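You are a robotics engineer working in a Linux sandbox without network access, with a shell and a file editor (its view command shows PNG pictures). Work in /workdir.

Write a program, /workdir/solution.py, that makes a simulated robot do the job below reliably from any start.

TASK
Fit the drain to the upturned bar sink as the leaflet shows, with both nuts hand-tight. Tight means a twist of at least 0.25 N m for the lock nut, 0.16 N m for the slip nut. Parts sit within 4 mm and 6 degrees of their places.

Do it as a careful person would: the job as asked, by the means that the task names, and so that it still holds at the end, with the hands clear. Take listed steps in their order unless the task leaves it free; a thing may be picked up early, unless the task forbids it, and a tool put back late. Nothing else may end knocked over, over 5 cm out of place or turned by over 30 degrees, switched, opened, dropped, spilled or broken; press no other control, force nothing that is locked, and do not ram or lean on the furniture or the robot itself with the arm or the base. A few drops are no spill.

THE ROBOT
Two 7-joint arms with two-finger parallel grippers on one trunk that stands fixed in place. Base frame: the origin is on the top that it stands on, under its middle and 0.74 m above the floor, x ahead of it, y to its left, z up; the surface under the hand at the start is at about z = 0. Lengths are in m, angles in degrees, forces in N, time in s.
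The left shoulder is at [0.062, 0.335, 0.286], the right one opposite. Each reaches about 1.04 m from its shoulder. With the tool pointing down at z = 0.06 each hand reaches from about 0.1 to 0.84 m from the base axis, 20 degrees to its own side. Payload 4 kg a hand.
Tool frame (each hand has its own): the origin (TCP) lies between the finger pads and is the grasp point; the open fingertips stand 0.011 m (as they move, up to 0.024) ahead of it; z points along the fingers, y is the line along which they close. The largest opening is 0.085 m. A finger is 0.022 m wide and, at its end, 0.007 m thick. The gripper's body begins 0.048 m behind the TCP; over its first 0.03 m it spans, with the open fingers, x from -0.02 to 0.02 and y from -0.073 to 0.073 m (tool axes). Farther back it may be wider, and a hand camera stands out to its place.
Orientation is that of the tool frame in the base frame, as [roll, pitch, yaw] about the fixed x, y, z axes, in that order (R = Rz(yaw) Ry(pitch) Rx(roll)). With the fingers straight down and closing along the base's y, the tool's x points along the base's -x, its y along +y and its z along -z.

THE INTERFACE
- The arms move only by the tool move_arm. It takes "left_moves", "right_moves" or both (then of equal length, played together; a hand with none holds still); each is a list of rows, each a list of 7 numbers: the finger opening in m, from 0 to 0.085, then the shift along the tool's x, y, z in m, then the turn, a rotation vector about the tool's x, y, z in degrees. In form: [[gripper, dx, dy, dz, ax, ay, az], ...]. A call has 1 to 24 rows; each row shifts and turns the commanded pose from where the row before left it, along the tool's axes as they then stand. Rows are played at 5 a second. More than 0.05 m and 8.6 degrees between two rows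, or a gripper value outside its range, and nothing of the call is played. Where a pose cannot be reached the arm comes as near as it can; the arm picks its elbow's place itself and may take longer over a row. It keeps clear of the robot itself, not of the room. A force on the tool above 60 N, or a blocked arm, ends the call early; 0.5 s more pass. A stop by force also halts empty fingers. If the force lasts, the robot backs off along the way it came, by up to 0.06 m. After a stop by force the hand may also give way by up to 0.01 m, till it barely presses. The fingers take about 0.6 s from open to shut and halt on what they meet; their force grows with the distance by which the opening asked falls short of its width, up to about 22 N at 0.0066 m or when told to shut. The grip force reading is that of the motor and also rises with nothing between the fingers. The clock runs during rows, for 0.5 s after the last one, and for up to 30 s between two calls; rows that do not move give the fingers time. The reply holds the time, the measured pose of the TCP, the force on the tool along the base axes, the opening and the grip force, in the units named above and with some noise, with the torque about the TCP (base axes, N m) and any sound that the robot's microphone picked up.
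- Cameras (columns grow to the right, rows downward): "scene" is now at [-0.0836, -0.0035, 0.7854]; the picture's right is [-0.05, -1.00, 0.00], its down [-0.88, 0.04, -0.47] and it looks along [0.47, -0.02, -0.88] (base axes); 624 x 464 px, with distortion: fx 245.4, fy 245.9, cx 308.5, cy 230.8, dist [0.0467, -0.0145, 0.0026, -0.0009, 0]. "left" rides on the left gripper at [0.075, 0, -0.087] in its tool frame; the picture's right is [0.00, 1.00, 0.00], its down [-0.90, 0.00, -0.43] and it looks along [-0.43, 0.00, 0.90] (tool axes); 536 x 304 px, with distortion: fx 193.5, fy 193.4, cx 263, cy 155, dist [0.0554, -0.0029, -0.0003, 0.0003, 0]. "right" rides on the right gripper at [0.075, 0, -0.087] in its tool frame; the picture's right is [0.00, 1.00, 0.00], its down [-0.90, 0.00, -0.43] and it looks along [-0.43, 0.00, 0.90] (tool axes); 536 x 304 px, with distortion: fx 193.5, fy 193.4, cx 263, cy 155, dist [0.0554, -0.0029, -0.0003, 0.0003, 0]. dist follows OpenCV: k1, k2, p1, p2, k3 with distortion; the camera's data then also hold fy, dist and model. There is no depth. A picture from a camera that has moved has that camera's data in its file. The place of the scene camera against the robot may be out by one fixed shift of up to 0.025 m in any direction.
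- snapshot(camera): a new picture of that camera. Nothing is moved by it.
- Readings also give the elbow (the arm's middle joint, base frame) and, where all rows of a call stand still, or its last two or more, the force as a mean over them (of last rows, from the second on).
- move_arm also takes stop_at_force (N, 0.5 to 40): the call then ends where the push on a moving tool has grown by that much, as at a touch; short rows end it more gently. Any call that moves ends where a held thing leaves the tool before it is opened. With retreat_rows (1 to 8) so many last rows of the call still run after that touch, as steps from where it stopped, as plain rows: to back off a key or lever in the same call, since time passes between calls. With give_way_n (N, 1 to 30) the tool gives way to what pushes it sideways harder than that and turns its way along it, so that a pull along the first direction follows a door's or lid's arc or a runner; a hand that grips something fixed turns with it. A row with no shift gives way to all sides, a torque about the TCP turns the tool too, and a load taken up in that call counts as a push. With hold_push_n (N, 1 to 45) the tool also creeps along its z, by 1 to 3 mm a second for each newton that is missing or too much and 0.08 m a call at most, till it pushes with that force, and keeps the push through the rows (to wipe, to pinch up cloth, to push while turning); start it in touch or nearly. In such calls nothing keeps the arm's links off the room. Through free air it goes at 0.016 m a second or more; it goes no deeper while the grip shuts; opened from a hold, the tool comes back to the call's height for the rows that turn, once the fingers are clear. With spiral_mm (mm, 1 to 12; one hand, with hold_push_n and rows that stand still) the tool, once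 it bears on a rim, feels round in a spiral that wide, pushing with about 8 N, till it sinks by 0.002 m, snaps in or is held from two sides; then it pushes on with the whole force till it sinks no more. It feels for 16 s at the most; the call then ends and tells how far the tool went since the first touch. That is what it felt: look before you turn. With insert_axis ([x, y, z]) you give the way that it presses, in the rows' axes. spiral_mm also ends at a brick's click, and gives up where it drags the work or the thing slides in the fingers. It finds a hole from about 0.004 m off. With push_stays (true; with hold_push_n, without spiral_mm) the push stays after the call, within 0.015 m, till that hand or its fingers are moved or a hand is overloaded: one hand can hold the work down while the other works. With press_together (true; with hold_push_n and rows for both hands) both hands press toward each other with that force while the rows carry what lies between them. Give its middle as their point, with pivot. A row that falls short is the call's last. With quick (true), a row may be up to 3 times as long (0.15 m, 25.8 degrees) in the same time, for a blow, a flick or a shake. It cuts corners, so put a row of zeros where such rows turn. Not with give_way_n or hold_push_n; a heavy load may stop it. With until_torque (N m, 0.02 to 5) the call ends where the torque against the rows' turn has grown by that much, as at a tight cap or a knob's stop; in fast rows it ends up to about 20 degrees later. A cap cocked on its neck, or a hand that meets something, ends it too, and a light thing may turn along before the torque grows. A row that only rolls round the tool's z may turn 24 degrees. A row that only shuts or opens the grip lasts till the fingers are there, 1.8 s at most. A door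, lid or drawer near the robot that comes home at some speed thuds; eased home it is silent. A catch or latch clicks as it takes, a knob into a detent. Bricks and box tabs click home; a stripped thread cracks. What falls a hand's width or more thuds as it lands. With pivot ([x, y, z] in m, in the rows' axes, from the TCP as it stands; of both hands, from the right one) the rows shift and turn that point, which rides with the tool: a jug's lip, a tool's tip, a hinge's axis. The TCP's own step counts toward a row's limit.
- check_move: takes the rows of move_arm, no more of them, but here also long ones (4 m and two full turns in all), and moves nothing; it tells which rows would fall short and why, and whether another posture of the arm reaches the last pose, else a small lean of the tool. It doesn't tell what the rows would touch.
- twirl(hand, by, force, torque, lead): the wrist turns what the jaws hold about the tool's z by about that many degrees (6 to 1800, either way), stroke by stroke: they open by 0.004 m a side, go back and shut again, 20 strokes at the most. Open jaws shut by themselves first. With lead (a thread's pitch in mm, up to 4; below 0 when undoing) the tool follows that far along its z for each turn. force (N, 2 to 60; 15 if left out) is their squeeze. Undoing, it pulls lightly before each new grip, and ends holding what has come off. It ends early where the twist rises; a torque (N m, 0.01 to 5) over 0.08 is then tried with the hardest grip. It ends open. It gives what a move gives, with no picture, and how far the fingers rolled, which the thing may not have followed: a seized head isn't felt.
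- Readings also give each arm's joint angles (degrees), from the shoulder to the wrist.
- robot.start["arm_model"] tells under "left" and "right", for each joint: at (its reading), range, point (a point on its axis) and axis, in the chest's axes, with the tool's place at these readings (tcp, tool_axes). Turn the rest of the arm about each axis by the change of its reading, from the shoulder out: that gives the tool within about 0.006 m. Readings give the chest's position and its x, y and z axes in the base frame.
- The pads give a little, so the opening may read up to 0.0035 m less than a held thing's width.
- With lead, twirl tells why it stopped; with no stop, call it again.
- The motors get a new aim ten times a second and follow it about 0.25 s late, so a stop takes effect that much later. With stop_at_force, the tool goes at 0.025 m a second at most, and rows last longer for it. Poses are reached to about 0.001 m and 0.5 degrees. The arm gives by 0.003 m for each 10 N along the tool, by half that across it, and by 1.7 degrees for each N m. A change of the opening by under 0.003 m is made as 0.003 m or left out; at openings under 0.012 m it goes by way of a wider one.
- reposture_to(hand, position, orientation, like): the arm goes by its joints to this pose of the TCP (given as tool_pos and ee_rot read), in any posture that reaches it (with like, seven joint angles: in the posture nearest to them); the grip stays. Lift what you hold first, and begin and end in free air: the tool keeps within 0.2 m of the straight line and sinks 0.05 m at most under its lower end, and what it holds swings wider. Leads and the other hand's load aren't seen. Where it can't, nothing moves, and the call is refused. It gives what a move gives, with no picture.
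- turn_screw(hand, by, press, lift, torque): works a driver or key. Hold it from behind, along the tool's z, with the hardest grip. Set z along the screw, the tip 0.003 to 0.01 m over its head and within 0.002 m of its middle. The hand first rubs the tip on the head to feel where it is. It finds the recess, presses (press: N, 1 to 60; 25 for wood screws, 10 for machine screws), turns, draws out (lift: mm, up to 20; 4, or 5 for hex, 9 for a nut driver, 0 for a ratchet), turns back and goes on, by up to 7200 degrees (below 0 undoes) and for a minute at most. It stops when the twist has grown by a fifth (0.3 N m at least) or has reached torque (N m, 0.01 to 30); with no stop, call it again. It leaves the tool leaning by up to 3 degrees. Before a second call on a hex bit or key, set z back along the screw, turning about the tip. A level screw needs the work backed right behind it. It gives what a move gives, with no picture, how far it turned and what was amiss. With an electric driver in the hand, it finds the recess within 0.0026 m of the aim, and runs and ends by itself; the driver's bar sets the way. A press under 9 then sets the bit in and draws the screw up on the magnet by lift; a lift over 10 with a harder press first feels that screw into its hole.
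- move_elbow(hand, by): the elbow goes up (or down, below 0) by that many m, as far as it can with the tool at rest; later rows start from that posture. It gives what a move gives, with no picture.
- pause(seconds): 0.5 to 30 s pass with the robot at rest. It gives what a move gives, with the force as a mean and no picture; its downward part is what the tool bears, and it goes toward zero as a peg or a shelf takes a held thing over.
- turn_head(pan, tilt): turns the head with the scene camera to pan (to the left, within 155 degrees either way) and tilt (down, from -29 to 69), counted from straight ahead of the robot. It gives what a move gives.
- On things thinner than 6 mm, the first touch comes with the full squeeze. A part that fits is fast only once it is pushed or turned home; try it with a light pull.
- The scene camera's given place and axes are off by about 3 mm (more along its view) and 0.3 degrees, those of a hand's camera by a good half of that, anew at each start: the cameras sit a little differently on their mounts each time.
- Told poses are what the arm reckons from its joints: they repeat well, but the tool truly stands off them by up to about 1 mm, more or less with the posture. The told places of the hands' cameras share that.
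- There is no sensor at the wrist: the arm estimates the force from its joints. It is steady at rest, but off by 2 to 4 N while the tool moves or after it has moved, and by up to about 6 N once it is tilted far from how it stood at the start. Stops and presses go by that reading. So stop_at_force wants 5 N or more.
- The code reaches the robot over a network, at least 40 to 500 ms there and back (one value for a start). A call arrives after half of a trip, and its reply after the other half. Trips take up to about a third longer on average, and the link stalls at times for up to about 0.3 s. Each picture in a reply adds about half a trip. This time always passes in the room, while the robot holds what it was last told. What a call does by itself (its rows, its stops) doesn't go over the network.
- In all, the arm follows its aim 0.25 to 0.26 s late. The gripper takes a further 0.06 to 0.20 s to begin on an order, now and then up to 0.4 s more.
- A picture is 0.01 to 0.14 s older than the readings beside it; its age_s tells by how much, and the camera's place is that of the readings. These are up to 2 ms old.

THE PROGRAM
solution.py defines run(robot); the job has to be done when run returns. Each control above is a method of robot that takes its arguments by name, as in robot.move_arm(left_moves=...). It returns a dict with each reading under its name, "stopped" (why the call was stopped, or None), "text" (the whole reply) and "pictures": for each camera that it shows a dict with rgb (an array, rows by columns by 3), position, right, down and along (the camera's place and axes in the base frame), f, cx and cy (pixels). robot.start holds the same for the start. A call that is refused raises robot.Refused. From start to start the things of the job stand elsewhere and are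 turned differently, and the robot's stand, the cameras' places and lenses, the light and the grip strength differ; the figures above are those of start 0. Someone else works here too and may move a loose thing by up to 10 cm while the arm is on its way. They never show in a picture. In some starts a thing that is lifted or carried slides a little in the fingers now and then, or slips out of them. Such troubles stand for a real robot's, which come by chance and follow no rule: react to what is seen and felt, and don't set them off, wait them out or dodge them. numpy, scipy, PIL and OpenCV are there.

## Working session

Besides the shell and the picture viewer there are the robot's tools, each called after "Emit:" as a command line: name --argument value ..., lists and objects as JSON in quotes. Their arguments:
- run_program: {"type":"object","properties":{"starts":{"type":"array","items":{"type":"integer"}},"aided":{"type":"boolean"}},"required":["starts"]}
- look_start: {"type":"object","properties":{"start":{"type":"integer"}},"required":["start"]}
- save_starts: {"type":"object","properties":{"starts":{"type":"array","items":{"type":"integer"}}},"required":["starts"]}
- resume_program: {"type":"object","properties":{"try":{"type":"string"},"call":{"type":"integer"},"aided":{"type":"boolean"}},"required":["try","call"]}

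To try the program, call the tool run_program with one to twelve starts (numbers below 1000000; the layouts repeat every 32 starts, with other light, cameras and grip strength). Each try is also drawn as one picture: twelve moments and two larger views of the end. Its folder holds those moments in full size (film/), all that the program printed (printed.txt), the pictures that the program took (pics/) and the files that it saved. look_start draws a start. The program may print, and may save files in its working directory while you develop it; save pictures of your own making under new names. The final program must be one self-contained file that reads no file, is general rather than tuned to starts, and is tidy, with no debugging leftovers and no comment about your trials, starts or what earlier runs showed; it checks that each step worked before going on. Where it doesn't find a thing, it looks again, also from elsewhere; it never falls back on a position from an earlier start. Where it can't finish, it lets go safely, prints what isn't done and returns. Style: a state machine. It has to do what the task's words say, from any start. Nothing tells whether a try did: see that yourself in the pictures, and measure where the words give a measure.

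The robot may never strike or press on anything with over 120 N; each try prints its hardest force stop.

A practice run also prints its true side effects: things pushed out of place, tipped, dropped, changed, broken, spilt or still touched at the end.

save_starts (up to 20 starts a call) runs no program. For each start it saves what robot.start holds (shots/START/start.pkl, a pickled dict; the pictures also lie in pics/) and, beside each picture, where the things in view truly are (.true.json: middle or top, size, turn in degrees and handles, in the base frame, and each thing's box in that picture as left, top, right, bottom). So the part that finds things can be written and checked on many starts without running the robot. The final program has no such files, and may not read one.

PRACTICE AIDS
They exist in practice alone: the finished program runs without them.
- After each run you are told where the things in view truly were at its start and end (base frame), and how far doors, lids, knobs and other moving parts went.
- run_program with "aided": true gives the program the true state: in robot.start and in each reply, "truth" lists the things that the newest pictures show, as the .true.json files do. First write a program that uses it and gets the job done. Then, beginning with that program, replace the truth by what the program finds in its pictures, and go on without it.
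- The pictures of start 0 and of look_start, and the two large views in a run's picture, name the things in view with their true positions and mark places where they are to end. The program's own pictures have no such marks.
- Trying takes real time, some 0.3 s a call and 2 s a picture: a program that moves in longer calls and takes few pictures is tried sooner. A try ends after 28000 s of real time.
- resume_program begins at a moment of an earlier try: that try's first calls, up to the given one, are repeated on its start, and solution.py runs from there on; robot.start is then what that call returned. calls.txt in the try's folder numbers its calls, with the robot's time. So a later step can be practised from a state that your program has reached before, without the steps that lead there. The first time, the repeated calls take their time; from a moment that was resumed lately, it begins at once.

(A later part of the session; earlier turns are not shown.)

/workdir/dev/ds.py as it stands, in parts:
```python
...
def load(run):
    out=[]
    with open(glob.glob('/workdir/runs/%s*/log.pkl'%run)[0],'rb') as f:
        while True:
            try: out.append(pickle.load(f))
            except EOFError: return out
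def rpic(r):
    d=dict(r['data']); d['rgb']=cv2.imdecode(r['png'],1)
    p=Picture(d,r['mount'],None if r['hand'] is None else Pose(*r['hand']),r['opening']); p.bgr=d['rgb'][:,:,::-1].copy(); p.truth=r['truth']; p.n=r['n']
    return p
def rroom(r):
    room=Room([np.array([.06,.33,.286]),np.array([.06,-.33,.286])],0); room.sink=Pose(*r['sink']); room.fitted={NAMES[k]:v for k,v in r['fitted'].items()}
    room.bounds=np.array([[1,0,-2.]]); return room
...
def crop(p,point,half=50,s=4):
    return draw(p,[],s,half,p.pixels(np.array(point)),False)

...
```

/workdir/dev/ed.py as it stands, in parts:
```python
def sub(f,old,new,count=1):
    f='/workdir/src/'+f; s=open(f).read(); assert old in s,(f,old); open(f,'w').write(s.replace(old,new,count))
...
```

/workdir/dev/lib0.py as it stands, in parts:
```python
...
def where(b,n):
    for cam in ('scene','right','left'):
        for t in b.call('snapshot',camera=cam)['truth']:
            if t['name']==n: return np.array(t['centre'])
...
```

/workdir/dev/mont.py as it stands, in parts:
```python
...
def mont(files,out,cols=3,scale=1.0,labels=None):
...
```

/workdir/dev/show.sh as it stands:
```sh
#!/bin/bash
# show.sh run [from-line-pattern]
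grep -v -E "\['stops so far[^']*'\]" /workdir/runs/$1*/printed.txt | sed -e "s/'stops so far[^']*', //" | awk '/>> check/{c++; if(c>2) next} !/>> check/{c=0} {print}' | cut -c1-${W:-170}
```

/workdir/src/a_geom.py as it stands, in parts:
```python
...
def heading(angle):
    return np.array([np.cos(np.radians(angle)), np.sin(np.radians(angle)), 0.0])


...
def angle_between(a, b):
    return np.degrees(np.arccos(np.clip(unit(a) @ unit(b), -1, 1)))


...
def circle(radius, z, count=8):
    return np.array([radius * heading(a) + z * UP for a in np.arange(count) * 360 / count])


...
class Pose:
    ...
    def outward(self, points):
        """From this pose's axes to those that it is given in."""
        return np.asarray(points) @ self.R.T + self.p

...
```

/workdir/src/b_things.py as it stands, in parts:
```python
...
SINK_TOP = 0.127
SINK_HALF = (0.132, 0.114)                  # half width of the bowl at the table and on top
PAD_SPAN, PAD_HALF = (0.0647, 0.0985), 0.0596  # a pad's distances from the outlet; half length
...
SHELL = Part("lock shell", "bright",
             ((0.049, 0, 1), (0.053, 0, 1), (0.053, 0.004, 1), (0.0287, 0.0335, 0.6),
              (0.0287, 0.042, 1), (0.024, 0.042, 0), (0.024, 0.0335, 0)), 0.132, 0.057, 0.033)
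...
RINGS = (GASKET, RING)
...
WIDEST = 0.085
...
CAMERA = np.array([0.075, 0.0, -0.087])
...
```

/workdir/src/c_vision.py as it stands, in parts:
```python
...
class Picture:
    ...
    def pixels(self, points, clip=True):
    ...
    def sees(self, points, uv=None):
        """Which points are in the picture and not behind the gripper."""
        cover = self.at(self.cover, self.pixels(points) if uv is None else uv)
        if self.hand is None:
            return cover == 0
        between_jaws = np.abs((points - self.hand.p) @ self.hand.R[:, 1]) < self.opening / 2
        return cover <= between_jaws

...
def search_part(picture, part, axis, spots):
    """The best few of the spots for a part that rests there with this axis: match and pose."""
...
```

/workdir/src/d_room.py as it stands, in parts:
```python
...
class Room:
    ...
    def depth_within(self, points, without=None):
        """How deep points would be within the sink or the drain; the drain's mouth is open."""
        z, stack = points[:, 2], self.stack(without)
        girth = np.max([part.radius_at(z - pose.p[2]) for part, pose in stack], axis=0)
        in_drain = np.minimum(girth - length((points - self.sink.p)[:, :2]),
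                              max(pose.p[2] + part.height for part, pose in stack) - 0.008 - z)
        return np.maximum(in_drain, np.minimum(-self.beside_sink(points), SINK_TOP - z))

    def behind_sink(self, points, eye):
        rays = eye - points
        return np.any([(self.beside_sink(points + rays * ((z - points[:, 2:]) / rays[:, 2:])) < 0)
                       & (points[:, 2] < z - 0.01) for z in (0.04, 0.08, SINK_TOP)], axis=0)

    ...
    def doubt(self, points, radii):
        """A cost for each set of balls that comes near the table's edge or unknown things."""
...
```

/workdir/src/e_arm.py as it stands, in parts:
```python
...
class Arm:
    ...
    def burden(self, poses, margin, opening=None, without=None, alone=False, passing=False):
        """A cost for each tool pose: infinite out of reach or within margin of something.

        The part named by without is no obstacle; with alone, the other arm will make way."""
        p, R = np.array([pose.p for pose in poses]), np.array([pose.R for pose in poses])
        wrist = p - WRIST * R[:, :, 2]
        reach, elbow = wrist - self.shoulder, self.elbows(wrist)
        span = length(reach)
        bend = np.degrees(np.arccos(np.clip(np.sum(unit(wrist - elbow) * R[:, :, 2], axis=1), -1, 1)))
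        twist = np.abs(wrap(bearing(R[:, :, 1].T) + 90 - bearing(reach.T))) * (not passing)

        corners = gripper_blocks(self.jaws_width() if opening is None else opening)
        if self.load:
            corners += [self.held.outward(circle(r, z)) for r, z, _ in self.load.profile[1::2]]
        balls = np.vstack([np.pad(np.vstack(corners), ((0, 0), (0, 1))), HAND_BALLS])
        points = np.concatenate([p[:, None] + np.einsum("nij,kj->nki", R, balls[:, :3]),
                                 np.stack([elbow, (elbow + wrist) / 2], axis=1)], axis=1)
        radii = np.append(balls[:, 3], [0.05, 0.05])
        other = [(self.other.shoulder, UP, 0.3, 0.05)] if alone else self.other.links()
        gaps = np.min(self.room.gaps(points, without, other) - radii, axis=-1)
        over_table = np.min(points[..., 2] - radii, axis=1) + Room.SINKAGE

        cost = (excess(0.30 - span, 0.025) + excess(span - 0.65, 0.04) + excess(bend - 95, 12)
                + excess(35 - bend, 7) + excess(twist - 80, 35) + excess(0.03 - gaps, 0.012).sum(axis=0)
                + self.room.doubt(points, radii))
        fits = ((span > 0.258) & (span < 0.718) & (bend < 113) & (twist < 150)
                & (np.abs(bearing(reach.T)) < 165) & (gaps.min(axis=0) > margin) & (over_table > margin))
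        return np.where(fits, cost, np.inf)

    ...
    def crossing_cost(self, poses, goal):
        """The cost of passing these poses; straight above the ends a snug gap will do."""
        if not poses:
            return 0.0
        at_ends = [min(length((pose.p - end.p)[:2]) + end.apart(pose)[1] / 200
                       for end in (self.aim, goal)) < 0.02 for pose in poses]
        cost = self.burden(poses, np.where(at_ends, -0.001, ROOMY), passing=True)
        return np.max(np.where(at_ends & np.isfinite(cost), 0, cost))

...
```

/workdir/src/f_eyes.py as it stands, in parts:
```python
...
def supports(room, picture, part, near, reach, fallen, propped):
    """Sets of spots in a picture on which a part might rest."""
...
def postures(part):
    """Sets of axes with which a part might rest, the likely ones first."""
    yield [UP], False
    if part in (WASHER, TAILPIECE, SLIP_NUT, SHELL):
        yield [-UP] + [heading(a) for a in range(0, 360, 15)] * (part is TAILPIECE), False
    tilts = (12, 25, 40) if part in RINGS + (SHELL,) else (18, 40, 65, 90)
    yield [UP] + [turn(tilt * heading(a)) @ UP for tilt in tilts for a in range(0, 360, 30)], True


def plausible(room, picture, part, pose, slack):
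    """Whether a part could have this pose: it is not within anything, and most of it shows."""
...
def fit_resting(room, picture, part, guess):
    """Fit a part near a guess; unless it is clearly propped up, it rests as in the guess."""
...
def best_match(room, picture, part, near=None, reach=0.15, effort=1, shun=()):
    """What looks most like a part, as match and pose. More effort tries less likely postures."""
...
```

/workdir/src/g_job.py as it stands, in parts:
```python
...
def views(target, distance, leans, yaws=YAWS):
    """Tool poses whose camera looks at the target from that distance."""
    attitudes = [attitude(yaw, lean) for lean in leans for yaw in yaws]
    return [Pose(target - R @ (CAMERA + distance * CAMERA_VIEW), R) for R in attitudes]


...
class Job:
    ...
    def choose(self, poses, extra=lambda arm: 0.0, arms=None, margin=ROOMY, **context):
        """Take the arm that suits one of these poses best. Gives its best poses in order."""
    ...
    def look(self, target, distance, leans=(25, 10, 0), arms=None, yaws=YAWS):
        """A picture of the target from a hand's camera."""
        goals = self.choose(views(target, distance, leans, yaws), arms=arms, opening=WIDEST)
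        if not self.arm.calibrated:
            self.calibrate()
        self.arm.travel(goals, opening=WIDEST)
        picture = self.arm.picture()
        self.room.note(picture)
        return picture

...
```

Emit:
resume_program --try "032_start11" --call 260

```text
start 11: the program ran to its end; ended at 442 s after 2 calls; force stops 1, the hardest at 85 N; side effects: drain leaflet is still touched; picture: runs/033_start11/film.png
truly, at the start (base frame, m): rubber gasket middle [0.26, 0.39, 0.02], turned -66.0 degrees; friction ring middle [0.316, 0.266, 0.019], turned -66.0 degrees; lock shell middle [0.218, -0.338, 0.021], turned -124.0 degrees; tailpiece washer middle [0.385, -0.449, 0.006], turned -138.0 degrees; flanged tailpiece middle [0.481, -0.332, 0.038], turned 0.0 degrees; lock nut middle [0.559, -0.237, 0.005], turned 72.0 degrees; slip nut middle [0.375, -0.249, 0.008], turned 56.0 degrees; bar sink middle [0.36, -0.03, 0.097], turned -90.0 degrees
truly, at the end (base frame, m): rubber gasket middle [0.36, -0.03, 0.129], turned -50.0 degrees; friction ring middle [0.496, -0.041, 0.052], turned -91.0 degrees; lock shell middle [0.218, -0.338, 0.021], turned -124.0 degrees; tailpiece washer middle [0.385, -0.449, 0.006], turned -138.0 degrees; flanged tailpiece middle [0.481, -0.332, 0.038], turned 0.0 degrees; lock nut middle [0.559, -0.237, 0.005], turned 72.0 degrees; slip nut middle [0.375, -0.249, 0.008], turned 56.0 degrees; drain leaflet middle [0.61, 0.372, 0.133], turned -82.0 degrees
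clock: 441.9
left_tool_pos: [0.6575, 0.3076, 0.2647]
left_ee_rot: [-174.5, -13.3, -30.0]
left_wrist_force: [-1.6, -0.2, 3.1]
left_moment: [-0.12, -0.07, -0.13]
left_opening: 0.0828
left_grasp_force: 0.0
left_joint angles: [-4.3, 31.8, -9.7, 73.5, 4.7, 60.9, 24.3]
left_elbow: [0.2791, 0.3521, 0.6438]
right_tool_pos: [0.3493, -0.6201, 0.3799]
right_ee_rot: [-180.0, -0.2, -45.1]
right_wrist_force: [1.4, 0.7, 0.3]
right_moment: [0.11, 0.31, 0.21]
right_opening: 0.0853
right_grasp_force: 0.1
right_joint angles: [-35.3, 12.8, 13.2, 78.6, -2.9, 88.7, 3.1]
right_elbow: [0.1341, -0.389, 0.696]
left joints allow a turn about the tool's z of: [180.0, -230.0]
chest position: [0.0001, -0.0, 0.2858]
chest axes: [[1.0, 0.0, 0.0001], [0.0, 1.0, 0.0001], [-0.0001, -0.0001, 1.0]]
head pan, tilt: [41.2, 60.0]
stops so far: 1, the hardest at 85 N
stopped in row 11 (left hand): the force on the tool passed its limit at 85 N (the readings are from after the stop); the commanded pose is now the measured one
```

```bash
cd /workdir; W=175 dev/show.sh 032_start4 | grep -n -E "locate_sink|==|DROP|Setback|>>" | awk -F'locate_sink' '{print}' | cut -c1-130 | sed -n 1,400p | grep -v -E "^[0-9]+:== (find|fetch|check|recover)" | head -110
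```

```text
1:== survey [rubber gasket] call 0 t=0
2:    1 locate_sink True [307.8, -75.1] yaw 89.9 err [-2.2, 4.9]
9:    20 locate_sink True [310.8, -79.8] yaw 90.0 err [0.8, 0.2]
11:    24 locate_sink True [310.6, -79.4] yaw 90.0 err [0.6, 0.6]
13:    29 locate_sink True [310.3, -78.9] yaw 90.0 err [0.3, 1.1]
18:== pick [rubber gasket] call 35 t=68
25:== place [rubber gasket] call 46 t=91
26:     >> 48 move_arm ['heard: thud']
27:   ## DROP rubber gasket from [0.392 0.285 0.26 ]
28:Setback: the rubber gasket slipped out of the jaws.
34:== pick [rubber gasket] call 54 t=101
41:== place [rubber gasket] call 68 t=133
44:    73 locate_sink True [310.0, -79.5] yaw 90.2 err [0.0, 0.5]
48:    81 locate_sink True [310.5, -79.2] yaw 90.0 err [0.5, 0.8]
54:== pick [friction ring] call 86 t=161
57:    96 locate_sink True [311.6, -81.5] yaw 89.7 err [1.6, -1.5]
59:    100 locate_sink True [312.0, -80.4] yaw 89.8 err [2.0, -0.4]
61:    104 locate_sink True [311.3, -80.0] yaw 89.6 err [1.3, -0.0]
69:== place [friction ring] call 115 t=213
70:     >> 117 move_arm ['stopped in row 6 (right hand): the held thing left the tool; the commanded pose is now the measured one'
71:   ## DROP friction ring from [0.272 0.133 0.16 ]
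72:Setback: the friction ring slipped out of the jaws.
78:== pick [friction ring] call 123 t=221
83:     >> 135 move_arm ['stopped in row 4 (right hand): the force on the tool changed by as much as was asked; the commanded pose
86:Setback: the jaws did not close on the friction ring.
92:== pick [friction ring] call 145 t=260
96:     >> 153 move_arm ['stopped in row 4 (right hand): the force on the tool changed by as much as was asked; the commanded pose
99:Setback: the jaws did not close on the friction ring.
105:== pick [friction ring] call 163 t=291
110:     >> 178 move_arm ['stopped in row 3 (left hand): the force on the tool changed by as much as was asked; the commanded pose
114:== place [friction ring] call 183 t=335
115:   ## DROP friction ring from [ 0.344 -0.01   0.275]
116:Setback: the friction ring slipped out of the jaws.
120:    192 locate_sink True [310.6, -79.3] yaw 89.9 err [0.6, 0.7]
125:== pick [friction ring] call 192 t=348
132:== place [friction ring] call 203 t=370
133:     >> 205 move_arm ['heard: thud', 'stopped in row 6 (left hand): the held thing left the tool; the commanded pose is now th
134:Setback: the friction ring slipped out of the jaws.
138:    210 locate_sink True [310.1, -79.0] yaw 89.9 err [0.1, 1.0]
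149:    239 locate_sink True [310.1, -79.6] yaw 90.1 err [0.1, 0.4]
152:== pick [friction ring] call 239 t=460
161:== pick [friction ring] call 254 t=498
177:    290 locate_sink True [311.8, -80.7] yaw 89.7 err [1.8, -0.7]
221:     >> check  12, 13, 14, 15, 16, 17 (row 10: the arm would meet the other arm; short by 0.021 m and 3.0 degrees; another pos
222:     >> check , 12, 13, 14, 15, 16, 17 (row 10: the arm would meet the other arm; short by 0.04 m and 7.0 degrees; another pos
270:    572 locate_sink True [311.4, -80.8] yaw 89.8 err [1.4, -0.8]
275:== pick [friction ring] call 576 t=1366
283:== pick [friction ring] call 585 t=1390
286:== pick [friction ring] call 589 t=1401
293:== place [friction ring] call 601 t=1425
294:     >> 603 move_arm ['heard: thud']
295:   ## DROP friction ring from [0.284 0.092 0.333]
296:Setback: the friction ring slipped out of the jaws.
300:    609 locate_sink True [310.3, -94.4] yaw 91.5 err [1.3, -0.4]
303:== pick [friction ring] call 609 t=1436
311:== place [friction ring] call 626 t=1468
312:     >> check ll short: row 8 (row 8: joint 6 at its end (1 is at the shoulder); short by 0.008 m and 0.0 degrees; another pos
313:     >> check ll short: row 8 (row 8: joint 6 at its end (1 is at the shoulder); short by 0.008 m and 0.0 degrees; another pos
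314:Setback: the right hand has no way to where it is needed.
316:== set_aside [friction ring] call 636 t=1474
323:== pick [friction ring] call 646 t=1487
328:     >> 663 move_arm ['stopped in row 3 (left hand): the force on the tool changed by as much as was asked; the commanded pose
331:Setback: the jaws did not close on the friction ring.
337:== pick [friction ring] call 678 t=1556
341:     >> 686 move_arm ['stopped in row 3 (left hand): the force on the tool changed by as much as was asked; the commanded pose
345:== place [friction ring] call 691 t=1584
346:   ## DROP friction ring from [0.165 0.086 0.261]
347:Setback: the friction ring slipped out of the jaws.
353:== pick [friction ring] call 700 t=1597
357:     >> 708 move_arm ['stopped in row 3 (left hand): the force on the tool changed by as much as was asked; the commanded pose
361:== place [friction ring] call 713 t=1624
362:   ## DROP friction ring from [ 0.259 -0.017  0.251]
363:Setback: the friction ring slipped out of the jaws.
367:    722 locate_sink True [309.7, -93.2] yaw 91.9 err [0.7, 0.8]
371:== finish [friction ring] call 722 t=1638
```

```bash
cd /workdir; W=190 dev/show.sh 032_start4 | sed -n '76,114p;270,345p' | cut -c1-175
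```

```text
    123 best_match friction ring e3 0.97 at [169.5, 206.0, -0.0] tilt 0 err [2.5, -0.0, -0.0] (true tilt 0)
== fetch [friction ring] call 123 t=221
== pick [friction ring] call 123 t=221
    127 left travel [0.456 0.436 0.38 ] yaw 15 lean 0 q [-4, 13, 15, 78, -3, 89, 3]
    131 right travel [0.259 0.195 0.066] yaw 140 lean 55 q [26, 63, -30, 87, -38, 49, 127]
    132 again 0.97 at [168.4, 205.3, -0.0] tilt 0 err [1.4, -0.7, -0.0] (true tilt 0)
    134 right feel_toward False left [0.3, -0.4, 0.2] F [-0.8, -0.3, -0.2]
     >> 135 move_arm ['stopped in row 4 (right hand): the force on the tool changed by as much as was asked; the commanded pose now l']
    135 right feel_toward True left [-0.4, -0.1, -5.1] F [-1.2, -1.2, 0.9]
    137 again 0.94 at [168.2, 205.5, -0.0] tilt 0 err [1.2, -0.5, -0.0] (true tilt 0)
Setback: the jaws did not close on the friction ring.
== recover [friction ring] call 138 t=252
== find [friction ring] call 141 t=256
    144 right travel [0.188 0.185 0.179] yaw 135 lean 25 q [54, 33, -12, 94, -23, 48, 86]
    145 best_match friction ring e3 0.98 at [167.9, 203.4, -0.0] tilt 0 err [1.9, -0.6, -0.0] (true tilt 0)
== fetch [friction ring] call 145 t=260
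== pick [friction ring] call 145 t=260
    149 right travel [0.222 0.132 0.066] yaw 160 lean 55 q [37, 61, -11, 84, -41, 71, 142]
    150 again 0.98 at [167.6, 202.2, -0.0] tilt 0 err [1.6, -1.8, -0.0] (true tilt 0)
    152 right feel_toward False left [-0.1, -0.0, -0.1] F [-1.9, -1.1, 0.3]
     >> 153 move_arm ['stopped in row 4 (right hand): the force on the tool changed by as much as was asked; the commanded pose now l']
    153 right feel_toward True left [0.2, -0.2, -5.3] F [-1.1, -1.4, -0.1]
    155 again 0.96 at [167.2, 202.2, -0.0] tilt 0 err [1.2, -1.8, -0.0] (true tilt 0)
Setback: the jaws did not close on the friction ring.
== recover [friction ring] call 156 t=284
== find [friction ring] call 159 t=287
    162 right travel [0.187 0.182 0.179] yaw 135 lean 25 q [65, 32, 4, 94, -34, 52, 94]
    163 best_match friction ring e3 0.98 at [167.5, 196.5, -0.0] tilt 0 err [1.5, -0.5, -0.0] (true tilt 0)
== fetch [friction ring] call 163 t=291
== pick [friction ring] call 163 t=291
    169 right travel [ 0.265 -0.685  0.38 ] yaw -60 lean 0 q [-43, 14, 23, 78, -5, 89, 6]
    173 left travel [0.247 0.238 0.066] yaw -120 lean 55 q [-36, 52, -19, 127, -24, 50, 162]
    174 again 0.97 at [167.1, 198.0, -0.0] tilt 0 err [1.1, 1.0, -0.0] (true tilt 0)
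    177 left feel_toward False left [-0.8, 0.1, 0.1] F [1.0, 1.9, -1.5]
     >> 178 move_arm ['stopped in row 3 (left hand): the force on the tool changed by as much as was asked; the commanded pose now li']
    178 left feel_toward True left [-0.9, -0.0, -6.9] F [-0.3, 1.4, -1.0]
    180 again 0.96 at [166.7, 198.0, -0.0] tilt 0 err [0.7, 1.0, -0.0] (true tilt 0)
    181 left grasp opening 0.0101 force 32.0 held [-10.8, 48.5, 25.4] slant 55
== place [friction ring] call 183 t=335
    572 locate_sink True [311.4, -80.8] yaw 89.8 err [1.4, -0.8]
    572 best_match friction ring e3 0.33 at [290.8, 113.0, 34.7] tilt 40 err [5.2, 16.5, 23.5] (true tilt 9)
    575 right travel [0.323 0.112 0.175] yaw -15 lean 0 q [49, 36, -17, 83, 11, 63, -83]
    576 best_match friction ring e3 0.66 at [292.1, 98.9, 13.7] tilt 3 err [6.1, 1.9, 2.7] (true tilt 9)
== fetch [friction ring] call 576 t=1366
== pick [friction ring] call 576 t=1366
    580 right travel [0.247 0.11  0.115] yaw 80 lean -5 q [55, 40, -20, 89, 14, 58, 1]
    581 again 0.58 at [289.2, 102.2, 13.7] tilt 3 err [3.2, 5.1, 2.7] (true tilt 9)
    581 best_match friction ring e3 0.00 ([0.286, 0.097, 0.012], 9)
== find [friction ring] call 581 t=1380
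    584 right travel [0.305 0.147 0.175] yaw 75 lean 0 q [52, 39, -19, 78, 13, 65, 2]
    585 best_match friction ring e3 0.89 at [289.0, 99.6, 15.4] tilt 9 err [3.0, 2.4, 4.3] (true tilt 9)
== fetch [friction ring] call 585 t=1390
== pick [friction ring] call 585 t=1390
    588 right travel [0.253 0.121 0.118] yaw 50 lean 1 q [55, 36, -14, 95, 6, 48, -21]
    589 again 0.97 at [287.8, 96.2, 9.2] tilt 9 err [1.7, -0.9, -1.8] (true tilt 9)
== pick [friction ring] call 589 t=1401
    593 right travel [0.3   0.126 0.116] yaw -10 lean -7 q [52, 36, -6, 95, -9, 44, -60]
    594 again 0.95 at [287.4, 96.7, 9.2] tilt 9 err [1.4, -0.5, -1.8] (true tilt 9)
    596 right feel_toward False left [0.2, -0.7, -0.6] F [-0.8, -0.7, 0.8]
    597 right feel_toward False left [0.1, 0.3, -0.4] F [-0.2, 0.3, 0.6]
    598 again 0.90 at [286.9, 96.7, 9.2] tilt 9 err [0.9, -0.4, -1.8] (true tilt 9)
    599 right grasp opening 0.0108 force 32.0 held [4.1, 48.5, 19.1] slant -8
== place [friction ring] call 601 t=1425
     >> 603 move_arm ['heard: thud']
   ## DROP friction ring from [0.284 0.092 0.333]
Setback: the friction ring slipped out of the jaws.
== recover [friction ring] call 604 t=1431
== find [friction ring] call 605 t=1432
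    608 right travel [0.326 0.031 0.368] yaw -15 lean 0 q [54, 19, 1, 73, 0, 89, -68]
    609 locate_sink True [310.3, -94.4] yaw 91.5 err [1.3, -0.4]
    609 best_match friction ring e3 0.93 at [251.2, 73.6, 18.9] tilt 27 err [0.1, 0.1, -5.2] (true tilt 152)
== fetch [friction ring] call 609 t=1436
== pick [friction ring] call 609 t=1436
    614 left travel [0.456 0.436 0.38 ] yaw 15 lean 0 q [-16, 13, -2, 78, 0, 89, 0]
    617 right travel [0.196 0.117 0.104] yaw 91 lean -26 q [69, 53, -19, 70, 21, 86, -1]
    618 again 0.93 at [252.8, 71.5, 23.7] tilt 28 err [1.7, -2.0, -0.4] (true tilt 152)
    621 right feel_toward False left [-0.9, -0.4, 0.3] F [-0.4, 1.2, 0.7]
    622 right feel_toward False left [-0.2, -1.0, 0.1] F [-0.3, 0.9, 0.3]
    623 again 0.85 at [253.3, 70.9, 23.7] tilt 28 err [2.2, -2.6, -0.4] (true tilt 152)
    624 right grasp opening 0.0120 force 31.2 held [-0.2, 48.5, 17.9] slant 1
== place [friction ring] call 626 t=1468
     >> check ll short: row 8 (row 8: joint 6 at its end (1 is at the shoulder); short by 0.008 m and 0.0 degrees; another posture of the arm reaches the last pose)
     >> check ll short: row 8 (row 8: joint 6 at its end (1 is at the shoulder); short by 0.008 m and 0.0 degrees; another posture of the arm reaches the last pose)
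Setback: the right hand has no way to where it is needed.
== recover [friction ring] call 634 t=1468
== set_aside [friction ring] call 636 t=1474
    639 right travel [0.095 0.149 0.07 ] yaw 60 lean 1 q [77, 40, -14, 99, 14, 42, -37]
    640 right feel_toward False left [0.2, -0.3, -0.1] F [0.6, 0.0, 1.4] foot 0.0109
== find [friction ring] call 642 t=1484
    645 right travel [0.162 0.169 0.175] yaw 60 lean 0 q [69, 35, -16, 85, 10, 61, -26]
    646 best_match friction ring e3 0.98 at [137.4, 126.7, -0.0] tilt 0 err [2.4, 0.7, -0.0] (true tilt 180)
== fetch [friction ring] call 646 t=1487
== pick [friction ring] call 646 t=1487
    652 right travel [ 0.265 -0.685  0.38 ] yaw -60 lean 0 q [-52, 13, 11, 78, -2, 89, 3]
    659 left travel [0.164 0.212 0.066] yaw -140 lean 55 q [-24, 52, -20, 133, -18, 45, 163]
    660 again 0.98 at [136.2, 127.4, -0.0] tilt 0 err [1.2, 1.4, -0.0] (true tilt 180)
    662 left feel_toward False left [-0.6, 0.2, 0.1] F [1.3, 0.5, -2.0]
     >> 663 move_arm ['stopped in row 3 (left hand): the force on the tool changed by as much as was asked; the commanded pose now li']
    663 left feel_toward True left [-0.9, -0.1, -6.6] F [0.9, 1.4, -2.7]
    665 again 0.95 at [136.0, 127.5, -0.0] tilt 0 err [1.0, 1.5, -0.0] (true tilt 180)
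Setback: the jaws did not close on the friction ring.
== recover [friction ring] call 666 t=1535
== find [friction ring] call 669 t=1539
    677 left travel [0.101 0.092 0.175] yaw -135 lean 0 q [64, 3, -17, 132, 2, 45, 53]
    678 best_match friction ring e3 0.98 at [134.8, 127.8, -0.0] tilt 0 err [0.8, 0.8, -0.0] (true tilt 180)
== fetch [friction ring] call 678 t=1556
== pick [friction ring] call 678 t=1556
    682 left travel [0.222 0.108 0.066] yaw -160 lean 55 q [9, 53, -14, 111, -24, 63, 159]
    683 again 0.98 at [135.6, 127.7, -0.0] tilt 0 err [1.6, 0.7, -0.0] (true tilt 180)
    685 left feel_toward False left [-0.5, 0.5, -0.1] F [-1.0, 1.2, -1.2]
     >> 686 move_arm ['stopped in row 3 (left hand): the force on the tool changed by as much as was asked; the commanded pose now li']
    686 left feel_toward True left [-0.4, 0.5, -6.9] F [-1.1, 2.9, -1.7]
    688 again 0.97 at [135.9, 127.7, -0.0] tilt 0 err [1.9, 0.7, -0.0] (true tilt 180)
    689 left grasp opening 0.0101 force 32.1 held [-10.7, 48.5, 25.0] slant 55
== place [friction ring] call 691 t=1584
```

```bash
cd /workdir; cat dev/mont.py; export OMP_NUM_THREADS=1 OPENBLAS_NUM_THREADS=1; cat > dev/t.py <<'E'
from ds import *
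L=load('032_start4'); ims=[]
for r in L:
    if r['hand'] is not None and 205<r['n']<600 and RING.name in r['truth']:
        p=rpic(r); c=r['truth'][RING.name]['centre']
        if p.sees(np.array([c]))[0]:
            im=crop(p,c,60,2); cv2.putText(im,str(r['n']),(3,14),0,.5,(0,255,255),1); ims.append(im)
print(len(ims))
ims=ims[:12]+ims[-6:]
cv2.imwrite('/workdir/dev/m.png',np.vstack([np.hstack(ims[k:k+6]) for k in range(0,18,6)]))
E
cd dev; python3 t.py
```

```text
import sys,cv2,numpy as np
def mont(files,out,cols=3,scale=1.0,labels=None):
    ims=[cv2.imread(f) if isinstance(f,str) else f for f in files]
    ims=[cv2.resize(i,None,fx=scale,fy=scale,interpolation=cv2.INTER_CUBIC if scale>1 else cv2.INTER_AREA) for i in ims]
    h=max(i.shape[0] for i in ims);w=max(i.shape[1] for i in ims)
    rows=(len(ims)+cols-1)//cols
    M=np.zeros((rows*h,cols*w,3),np.uint8)
    for k,i in enumerate(ims):
        r,c=divmod(k,cols);M[r*h:r*h+i.shape[0],c*w:c*w+i.shape[1]]=i
        lab=labels[k] if labels else (files[k][-28:] if isinstance(files[k],str) else str(k))
        cv2.putText(M,lab,(c*w+3,r*h+12),0,0.4,(0,255,255),1)
    cv2.imwrite(out,M)
if __name__=='__main__':
    mont(sys.argv[4:],sys.argv[1],int(sys.argv[2]),float(sys.argv[3]))
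22
```

View /workdir/dev/m.png

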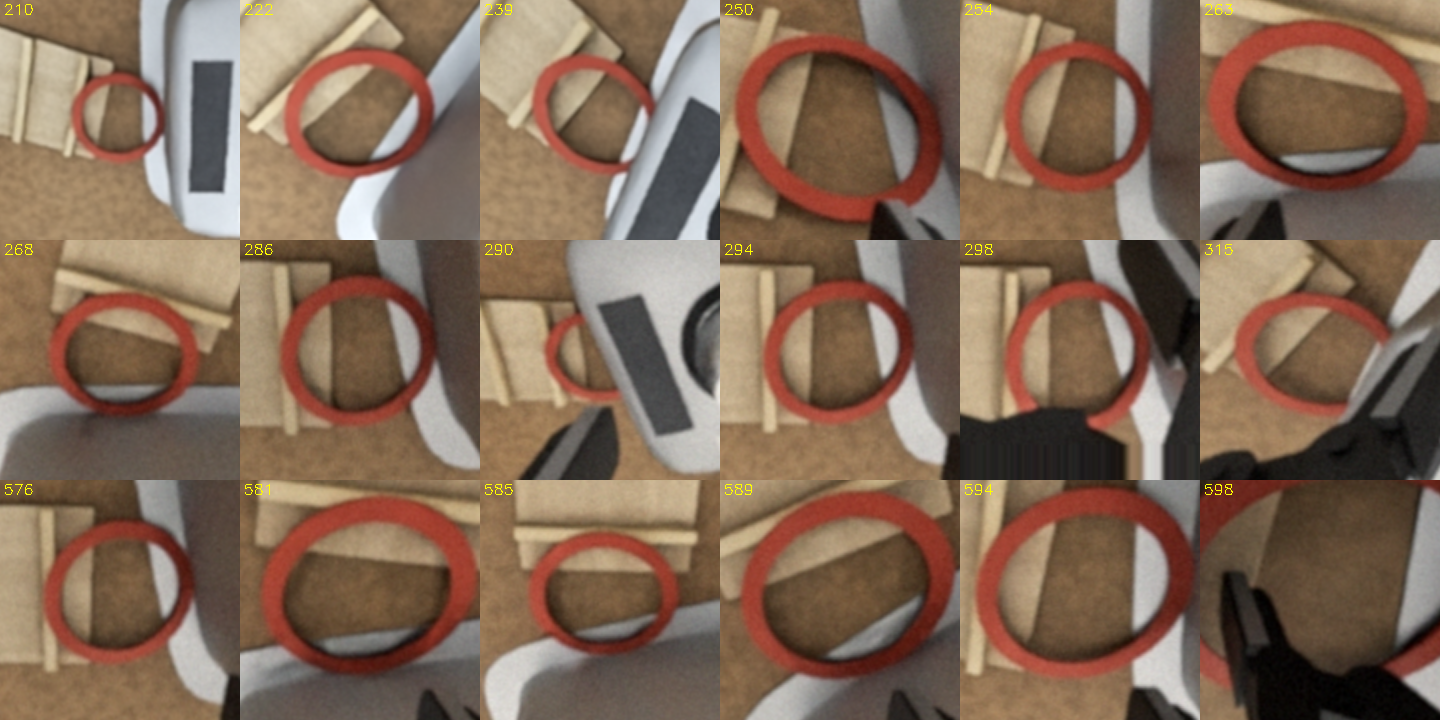

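```bash
cd /workdir; export OMP_NUM_THREADS=1 OPENBLAS_NUM_THREADS=1; cat > dev/t.py <<'E'
from ds import *
L=load('032_start4')
for r in L:
    if r['n'] in (210,222,239,250,254,263,268,286,294,576,581):
        p=rpic(r); room=rroom(r); c=np.array(r['truth'][RING.name]['centre'])
        t=time.time()
        m,pose=best_match(room,p,RING,c,0.2,3)
        g=[]
        for axes,propped in postures(RING):
            for spots in supports(room,p,RING,c,0.2,True,propped):
                for ax in axes: g+=search_part(p,RING,ax,spots)
        g.sort(key=rating,reverse=True)
        print(r['n'],r['state'],round(m,2),pose and np.round(pose.p-c,4),round(time.time()-t,1),'sink',np.round(room.sink.p[:2],3))
        for s,q in g[:3]:
            m2,q2=fit_resting(room,p,RING,q)
            print('     ',round(s,2),np.round(q.p-c,3),round(angle_between(q.axis,UP)),'depth %.4f'%room.depth_within(q.outward(RING.cloud)).max(),'->',round(m2,2),np.round(q2.p-c,4),round(angle_between(q2.axis,UP)),'depth %.4f'%room.depth_within(q2.outward(RING.cloud)).max(), plausible(room,p,RING,q2,0.005))
E
cd dev; python3 t.py
```

```text
210 find 0.0 None 4.2 sink [ 0.311 -0.079]
      0.9 [-0.001  0.001 -0.001] 12 depth 0.0080 -> 0.91 [ 0.0009  0.001  -0.0008] 12 depth 0.0076 False
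      0.89 [-0.001  0.001 -0.001] 12 depth 0.0079 -> 0.9 [ 0.0011  0.0009 -0.0008] 12 depth 0.0076 False
      0.87 [-0.     0.001 -0.001] 12 depth 0.0080 -> 0.91 [ 0.001   0.0011 -0.0008] 12 depth 0.0069 False
222 find 0.4 [0.0066 0.0081 0.006 ] 7.6 sink [ 0.31  -0.079]
      0.86 [-0.001 -0.    -0.001] 12 depth 0.0092 -> 0.95 [ 0.001   0.001  -0.0008] 12 depth 0.0074 False
      0.85 [-0.001 -0.    -0.012] 0 depth 0.0104 -> 0.95 [-0.0016 -0.0007 -0.0075] 10 depth 0.0097 False
      0.84 [ 0.003  0.002 -0.001] 12 depth 0.0067 -> 0.95 [ 0.0011  0.0009 -0.0008] 12 depth 0.0072 False
239 find 0.73 [-0.004  0.007 -0.012] 5.9 sink [ 0.31  -0.079]
      0.73 [-0.003  0.006 -0.012] 0 depth 0.0042 -> 0.73 [-0.0039  0.0068 -0.012 ] 0 depth 0.0029 True
      0.73 [ 0.     0.001 -0.001] 12 depth 0.0078 -> 0.72 [ 0.0006  0.0005 -0.0008] 12 depth 0.0079 False
      0.71 [-0.002  0.008 -0.012] 0 depth 0.0020 -> 0.73 [-0.004  0.007 -0.012] 0 depth 0.0030 True
250 pick 0.0 None 6.3 sink [ 0.31 -0.08]
      0.87 [ 0.     0.001 -0.001] 12 depth 0.0074 -> 0.94 [ 0.001   0.0003 -0.0008] 12 depth 0.0066 False
      0.86 [ 0.001  0.001 -0.001] 12 depth 0.0075 -> 0.96 [ 0.0008  0.0002 -0.0008] 12 depth 0.0072 False
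      0.67 [ 0.007 -0.002 -0.012] 0 depth 0.0116 -> 0.97 [ 0.0027 -0.     -0.0028] 9 depth 0.0087 False
254 find 0.9 [ 0.0013  0.0026 -0.0008] 9.3 sink [ 0.31 -0.08]
      0.93 [ 0.001 -0.001 -0.001] 12 depth 0.0092 -> 0.95 [ 0.0018  0.0004 -0.0008] 12 depth 0.0077 False
      0.91 [ 0.001 -0.001 -0.001] 12 depth 0.0091 -> 0.95 [ 0.0021  0.0003 -0.0008] 12 depth 0.0079 False
      0.91 [ 0.004  0.001 -0.012] 0 depth 0.0089 -> 0.93 [ 0.0025  0.0013 -0.012 ] 0 depth 0.0076 False
263 pick 0.43 [ 0.0027 -0.0012  0.0108] 9.6 sink [ 0.31 -0.08]
      0.83 [ 0.003  0.002 -0.001] 12 depth 0.0067 -> 0.95 [ 0.0027  0.0005 -0.0008] 12 depth 0.0069 False
      0.82 [ 0.001 -0.005 -0.012] 0 depth 0.0140 -> 0.97 [ 0.0023 -0.0007 -0.003 ] 9 depth 0.0094 False
      0.79 [ 0.004  0.002 -0.001] 12 depth 0.0068 -> 0.95 [ 0.0025  0.0006 -0.0008] 12 depth 0.0064 False
268 find 0.91 [0.0021 0.0018 0.0018] 7.7 sink [ 0.31 -0.08]
      0.9 [ 0.003  0.002 -0.001] 12 depth 0.0068 -> 0.95 [ 0.0023  0.0004 -0.0008] 12 depth 0.0076 False
      0.9 [ 0.003  0.002 -0.001] 12 depth 0.0068 -> 0.95 [ 0.002   0.0006 -0.0008] 12 depth 0.0069 False
      0.88 [ 0.003 -0.004 -0.012] 0 depth 0.0131 -> 0.97 [ 0.0022 -0.002  -0.0059] 9 depth 0.0109 False
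286 find 0.0 None 10.3 sink [ 0.31 -0.08]
      0.86 [-0.001  0.001 -0.012] 0 depth 0.0082 -> 0.93 [ 0.0002  0.0003 -0.0074] 9 depth 0.0086 False
      0.86 [-0.002  0.003 -0.012] 0 depth 0.0065 -> 0.86 [-0.0011  0.0019 -0.012 ] 0 depth 0.0074 False
      0.85 [ 0.002 -0.002 -0.001] 12 depth 0.0106 -> 0.93 [ 0.0022 -0.0006 -0.0008] 12 depth 0.0086 False
294 find 0.0 None 9.0 sink [ 0.312 -0.081]
      0.88 [ 0.001 -0.002 -0.001] 12 depth 0.0090 -> 0.92 [ 0.0024 -0.0005 -0.0008] 12 depth 0.0066 False
      0.83 [-0.    -0.    -0.012] 0 depth 0.0084 -> 0.93 [ 0.     -0.0001 -0.0069] 9 depth 0.0080 False
      0.82 [ 0.001 -0.002 -0.001] 12 depth 0.0089 -> 0.92 [ 0.0025 -0.0005 -0.0008] 12 depth 0.0063 False
576 find 0.66 [0.0061 0.0019 0.0017] 9.1 sink [ 0.311 -0.081]
      0.87 [ 0.    -0.001 -0.001] 12 depth 0.0079 -> 0.93 [ 0.0025 -0.0008 -0.0008] 12 depth 0.0069 False
      0.85 [-0.001  0.001 -0.012] 0 depth 0.0073 -> 0.91 [-0.0001 -0.0005 -0.0076] 10 depth 0.0081 False
      0.82 [ 0.    -0.001 -0.001] 12 depth 0.0079 -> 0.87 [ 0.001  -0.0004 -0.0008] 12 depth 0.0059 False
581 pick 0.0 None 10.0 sink [ 0.311 -0.081]
      0.93 [ 0.003 -0.    -0.001] 12 depth 0.0074 -> 0.96 [ 0.0019  0.0004 -0.0008] 12 depth 0.0055 False
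      0.87 [ 0.004 -0.003 -0.012] 0 depth 0.0112 -> 0.98 [ 0.0022 -0.0007 -0.0027] 9 depth 0.0082 False
      0.86 [ 0.003 -0.    -0.001] 12 depth 0.0074 -> 0.96 [ 0.0017  0.0004 -0.0008] 12 depth 0.0056 False
```

```bash
cd /workdir; export OMP_NUM_THREADS=1 OPENBLAS_NUM_THREADS=1; cat > dev/t.py <<'E'
from ds import *
L=load('032_start4'); ims=[]
def sq(h,z,r=0.04):
    P=[]
    for k,(sx,sy) in enumerate(((1,1),(-1,1),(-1,-1),(1,-1))):
        for a in np.linspace(90*k,90*k+90,8): P.append(np.array([sx*(h-r),sy*(h-r),z-SINK_TOP])+r*heading(a))
    P=np.array(P+P[:1]); return np.vstack([np.linspace(a,b,6) for a,b in zip(P,P[1:])])
for r in L:
    if r['n'] in (222,263,268,585):
        p=rpic(r); room=rroom(r)
        t=r['truth'].get('bar sink')
        im=cv2.resize(p.bgr,None,fx=2,fy=2,interpolation=cv2.INTER_CUBIC)
        im=np.clip(im*1.3,0,255).astype(np.uint8)
        for h,z,c in((0.123,0.002,(0,255,0)),(0.15,0.002,(255,0,0)),(0.117,0.11,(0,0,255))):
            for u in p.pixels(room.sink.outward(sq(h,z)),clip=False):
                if abs(u).max()<3000: cv2.circle(im,tuple(int(v) for v in (u+.5)*2),1,c,-1)
        ims.append(im)
mont(ims,'m.png',2,0.8)
E
cd dev; python3 t.py
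```

```text
(no output)
```

View /workdir/dev/m.png

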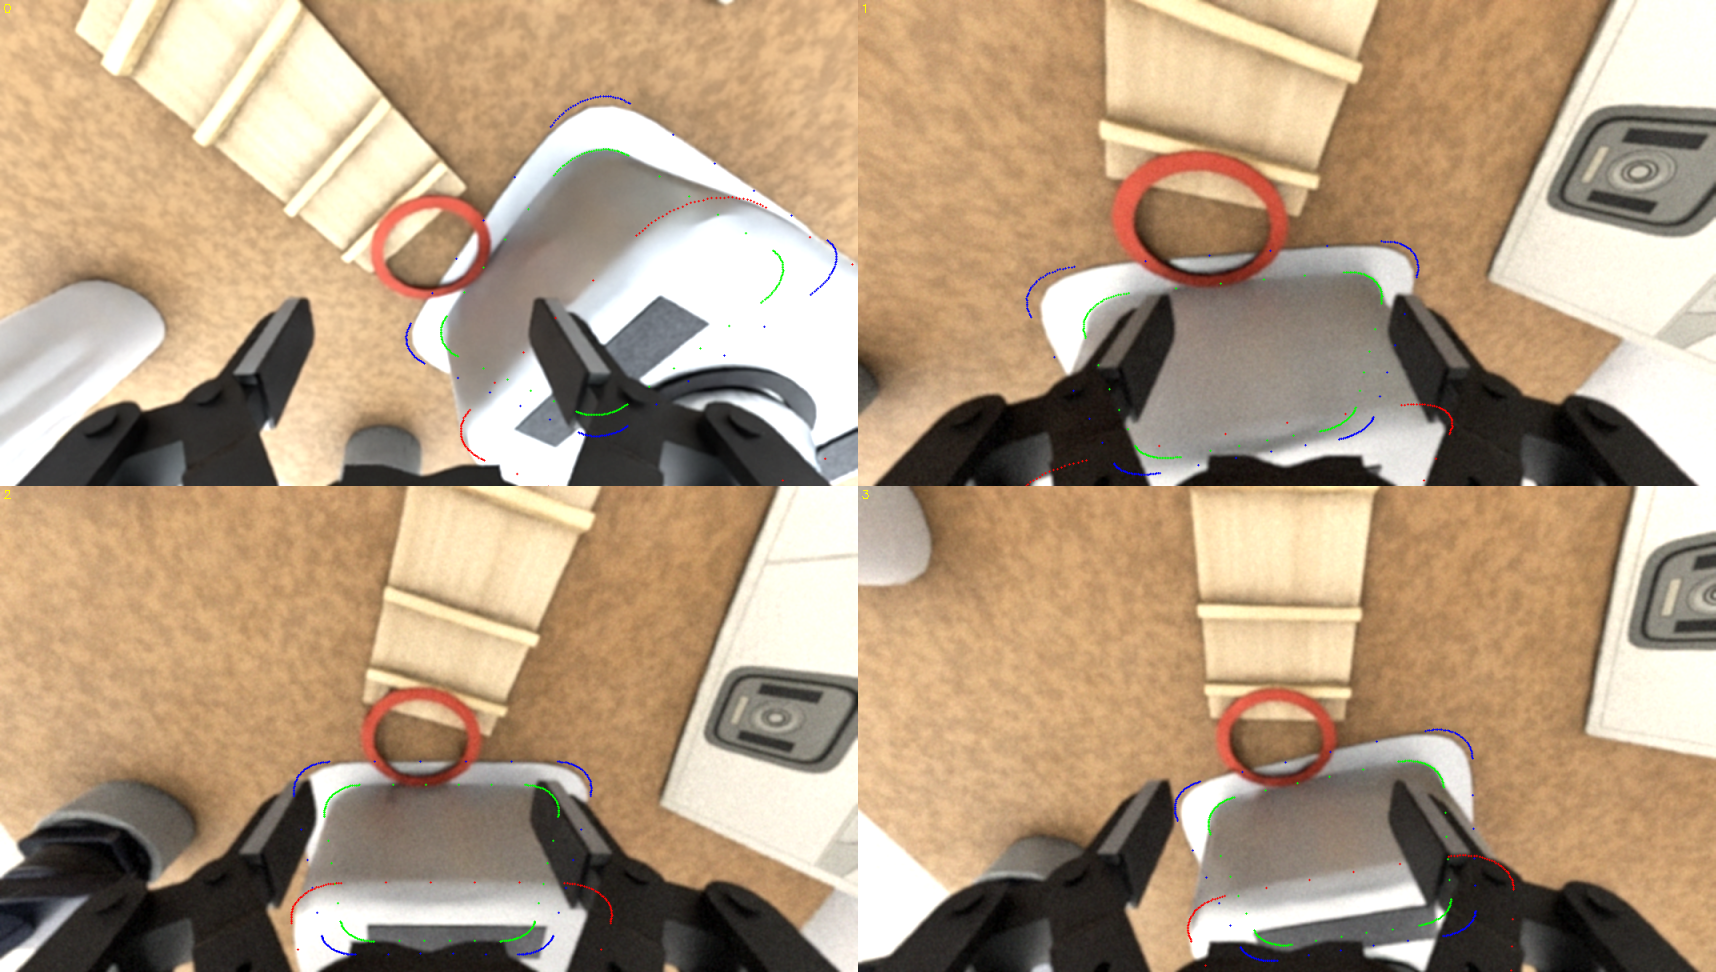

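```bash
cd /workdir/dev; cat x4.py; cat fake.py | head -80; python3 - <<'E'
from ed import *
sub('b_things.py','SINK_HALF = (0.132, 0.114)  ','SINK_HALF = (0.124, 0.116)  ')
sub('f_eyes.py','tilts = (12, 25, 40) if part in RINGS + (SHELL,) else (18, 40, 65, 90)','tilts = (12, 25, 40, 56, 72) if part in RINGS else (12, 25, 40) if part is SHELL else (18, 40, 65, 90)')
sub('e_arm.py','+ self.room.doubt(points, radii))','+ self.room.doubt(points, radii) * (5 if passing else 1))')
sub('e_arm.py','''        return np.max(np.where(at_ends & np.isfinite(cost), 0, cost))''','''        cost = np.where(at_ends & np.isfinite(cost), 0, cost)
        return cost.max() / 2 + cost.sum() / 5''')
sub('g_job.py','''        goals = self.choose(views(target, distance, leans, yaws), arms=arms, opening=WIDEST)
''','''        poses = views(target, distance, leans, yaws)
        hidden = [self.room.behind_sink(target + circle(0.04, 0), pose.outward(CAMERA)).sum()
                  for pose in poses]
        goals = self.choose(poses, lambda arm: hidden, arms, opening=WIDEST)
''')
E
```

```text
LAYOUT = 4
def dev_main(job):
    arm = job.arms[1]; job.arm = arm; arm.jaws = 0.032
    def tr():
        t = arm.picture().truth[RING.name]; return t['centre'], t['foot_top_z'], t['tilt']
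    goal = arm.pose; yaw = 135
    side = 90 if wrap(goal.yaw - bearing(goal.p - np.array(tr()[0]))) > 0 else -90
    for press, lean, pre in [(p, l, pre) for l in (50, 55, 60, 65, 70) for p, pre in ((0.002, 0.02), (0.002, 0.032), (0.004, 0.02), (0.004, 0.032), (0.007, 0.02))]:
        try:
            c = np.array(tr()[0]) * [1, 1, 0]
            g = jaw_pose(Pose(c + WALL * heading(yaw - side), np.eye(3)), yaw, lean, 0.011, 0.0, 0.0001)
            arm.jaws = pre
            arm.go([g.moved(0.03 * UP)]); arm.settle(g.moved(0.008 * UP))
            arm.go([g.moved(-press * UP)] * 2, step=0.003)
            z0, F0 = mm(arm.pose.p - g.p)[2], arm.reading('wrist_force')[2]
            arm.set_jaws(0.0)
            s = 'RES %s %s %s z %s %s F %s %s opening %s %s' % (lean, press, pre, z0, mm(arm.pose.p - g.p)[2], F0, arm.reading('wrist_force')[2], arm.opening, arm.reading('grasp_force'))
            arm.follow([g.moved(0.04 * UP)], step=0.02)
            if arm.opening > 0.005: arm.follow([arm.aim.moved([-0.03, 0, 0.03]), arm.aim], step=0.03)
            print(s, 'lifted', arm.opening, arm.reading('grasp_force'), tr())
            arm.follow([g.moved(0.002 * UP)], step=0.01); arm.set_jaws(0.025); arm.go([g.moved(0.03 * UP)])
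        except Setback as e:
            print('RES', e); arm.aim = arm.pose; arm.set_jaws(0.032); arm.go([goal])
    for opening, push, move in ((0.085, 5, [-0.05, -0.02, 0]), (0.085, 3, [0.05, 0.0, 0])):
        c = np.array(tr()[0]) * [1, 1, 0]
        g = Pose(c + (fingertip(opening) + 0.0015) * UP, attitude(100)); arm.jaws = opening
        arm.go([g.moved(0.03 * UP)]); arm.settle(g.moved(0.006 * UP)); arm.feel_toward(g.moved(-0.006 * UP), 6, 0.002)
        print('RES down', mm(arm.pose.p - g.p), arm.reading('wrist_force'), arm.opening, tr())
        s = arm.follow([arm.aim.moved(move)], step=0.008, hold_push_n=push)
        print('RES drag', opening, push, s, mm(arm.pose.p - g.p), arm.reading('wrist_force'), arm.opening, tr())
        arm.aim = arm.pose; arm.rise(0.04)
# planning test with a kinematic stand-in for the robot
import sys,pickle; sys.path.insert(0,'/workdir/dev')
import ds; from ds import *
G=ds.__dict__
class Fake:
    class Refused(Exception): pass
    def __init__(s,k):
        s.start=pickle.load(open('/workdir/shots/%d/start.pkl'%k,'rb')); s.r=dict(s.start); s.rows=0
    def snapshot(s,camera): return dict(pictures=s.start['pictures'])
    def check_move(s,**k): return dict(text='ok')
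    def move_arm(s,**k):
        s.r=dict(s.r)
        for h in HANDS:
            if h+'_moves' in k:
                P=Pose(np.array(s.r[h+'_tool_pos']),Rotation.from_euler('xyz',s.r[h+'_ee_rot'],degrees=True).as_matrix())
                for r in k[h+'_moves']:
                    P=P.carrying(Pose(np.array(r[1:4]),turn(r[4:]))); s.rows+=1
                s.r[h+'_tool_pos']=P.p; s.r[h+'_ee_rot']=Rotation.from_matrix(P.R).as_euler('xyz',degrees=True); s.r[h+'_opening']=r[0]
                sh=np.array([.06,.33 if h=='left' else -.33,.286]); w=P.p-WRIST*P.axis; d=w-sh; L=length(d)
                a=np.arcsin(d[2]/L)+np.arccos(np.clip((UPPER_ARM**2+L*L-FOREARM**2)/(2*UPPER_ARM*L),-1,1))
                s.r[h+'_elbow']=sh+UPPER_ARM*(np.cos(a)*unit(d*[1,1,0])+np.sin(a)*UP)
                s.r[h+'_joint angles']=[0]*6+[wrap(P.yaw-bearing(d))*(1 if h=='right' else -1)]
        return s.r
for k in map(int,sys.argv[1:]):
    t0=time.time(); f=Fake(k); job=Job(f); room=job.room; T=truth(k)
    job.survey()
    out=['%d sink %s'%(k,np.round(room.sink.p[:2],3))]
    for n,t in T.items():
        if n in NAMES:
            p=NAMES[n]; true=Pose(np.array([*t['centre'][:2],t['foot_top_z'][0]]),np.eye(3))
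            e=length(room.loose[p].p-true.p) if p in room.loose else 9
            if e>0.035: out.append('   survey %s off %.3f'%(n,e))
            room.loose[p]=true
    room.sink.p[:2]=T['bar sink']['centre'][:2]
    if GASKET in room.loose and RING in room.loose: job.ribs=bearing(room.loose[GASKET].p-room.loose[RING].p)+90
    room.note(job.scene_picture())
    line=''
    for part in PARTS:
        if part not in room.loose: room.fitted[part]=part.seat; job.tight.add(part); line+=' -- |'; continue
        try:
            pose=room.loose[part]; opening=0.032 if part in RINGS else min(span(part,pose)+0.022,WIDEST)
            g=job.grasps(opening); arm=job.arm
            c=arm.burden(g[:1],SNUG,opening,part,True)[0]
            arm.travel([backed(x,STANDOFF) for x in g],opening=opening); arm.go([g[0]]); arm.jaws=part.width; arm.go([g[0]])
            arm.load=part; arm.held=pose.seen_from(arm.pose); arm.gripped=0; del room.loose[part]; arm.rise(0.03)
            hover=room.stack_top()+0.032
            goals=job.choose([job.over_outlet(y,hover) for y in YAWS],arms=[arm],margin=SNUG)
            c2=arm.burden(goals[:1],SNUG)[0]; arm.travel(goals); arm.load=None
            line+=' %s %3.0f %4.1f %4.1f |'%(arm.name[0],g[0].lean,c,c2)
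            room.fitted[part]=part.seat; job.tight.add(part)
        except Setback as e:
            line+=' FAIL %s %s|'%(part.name,e); room.fitted[part]=part.seat; job.tight.add(part); job.arm.load=None
    arcs=[job.stroke_arc(y,l) for y in YAWS for l in (45,-45)]
    for a in job.arms:
        c=[a.burden(x,0.0,STROKE_OPENING,SLIP_NUT,True).max() for x in arcs]; x=arcs[int(np.argmin(c))]
        w=np.array([q.outward(-WRIST*UP) for q in x]); b=[angle_between(wi-e,q.axis) for wi,e,q in zip(w,a.elbows(w),x)]
        line+=' arc %.0f %.0f'%(wrap(x[0].yaw),x[0].lean)+' %.1f bend %.0f-%.0f'%(min(c),min(b),max(b))
    print(out[0],line,'%.0fs'%(time.time()-t0),*out[1:],flush=True)
```

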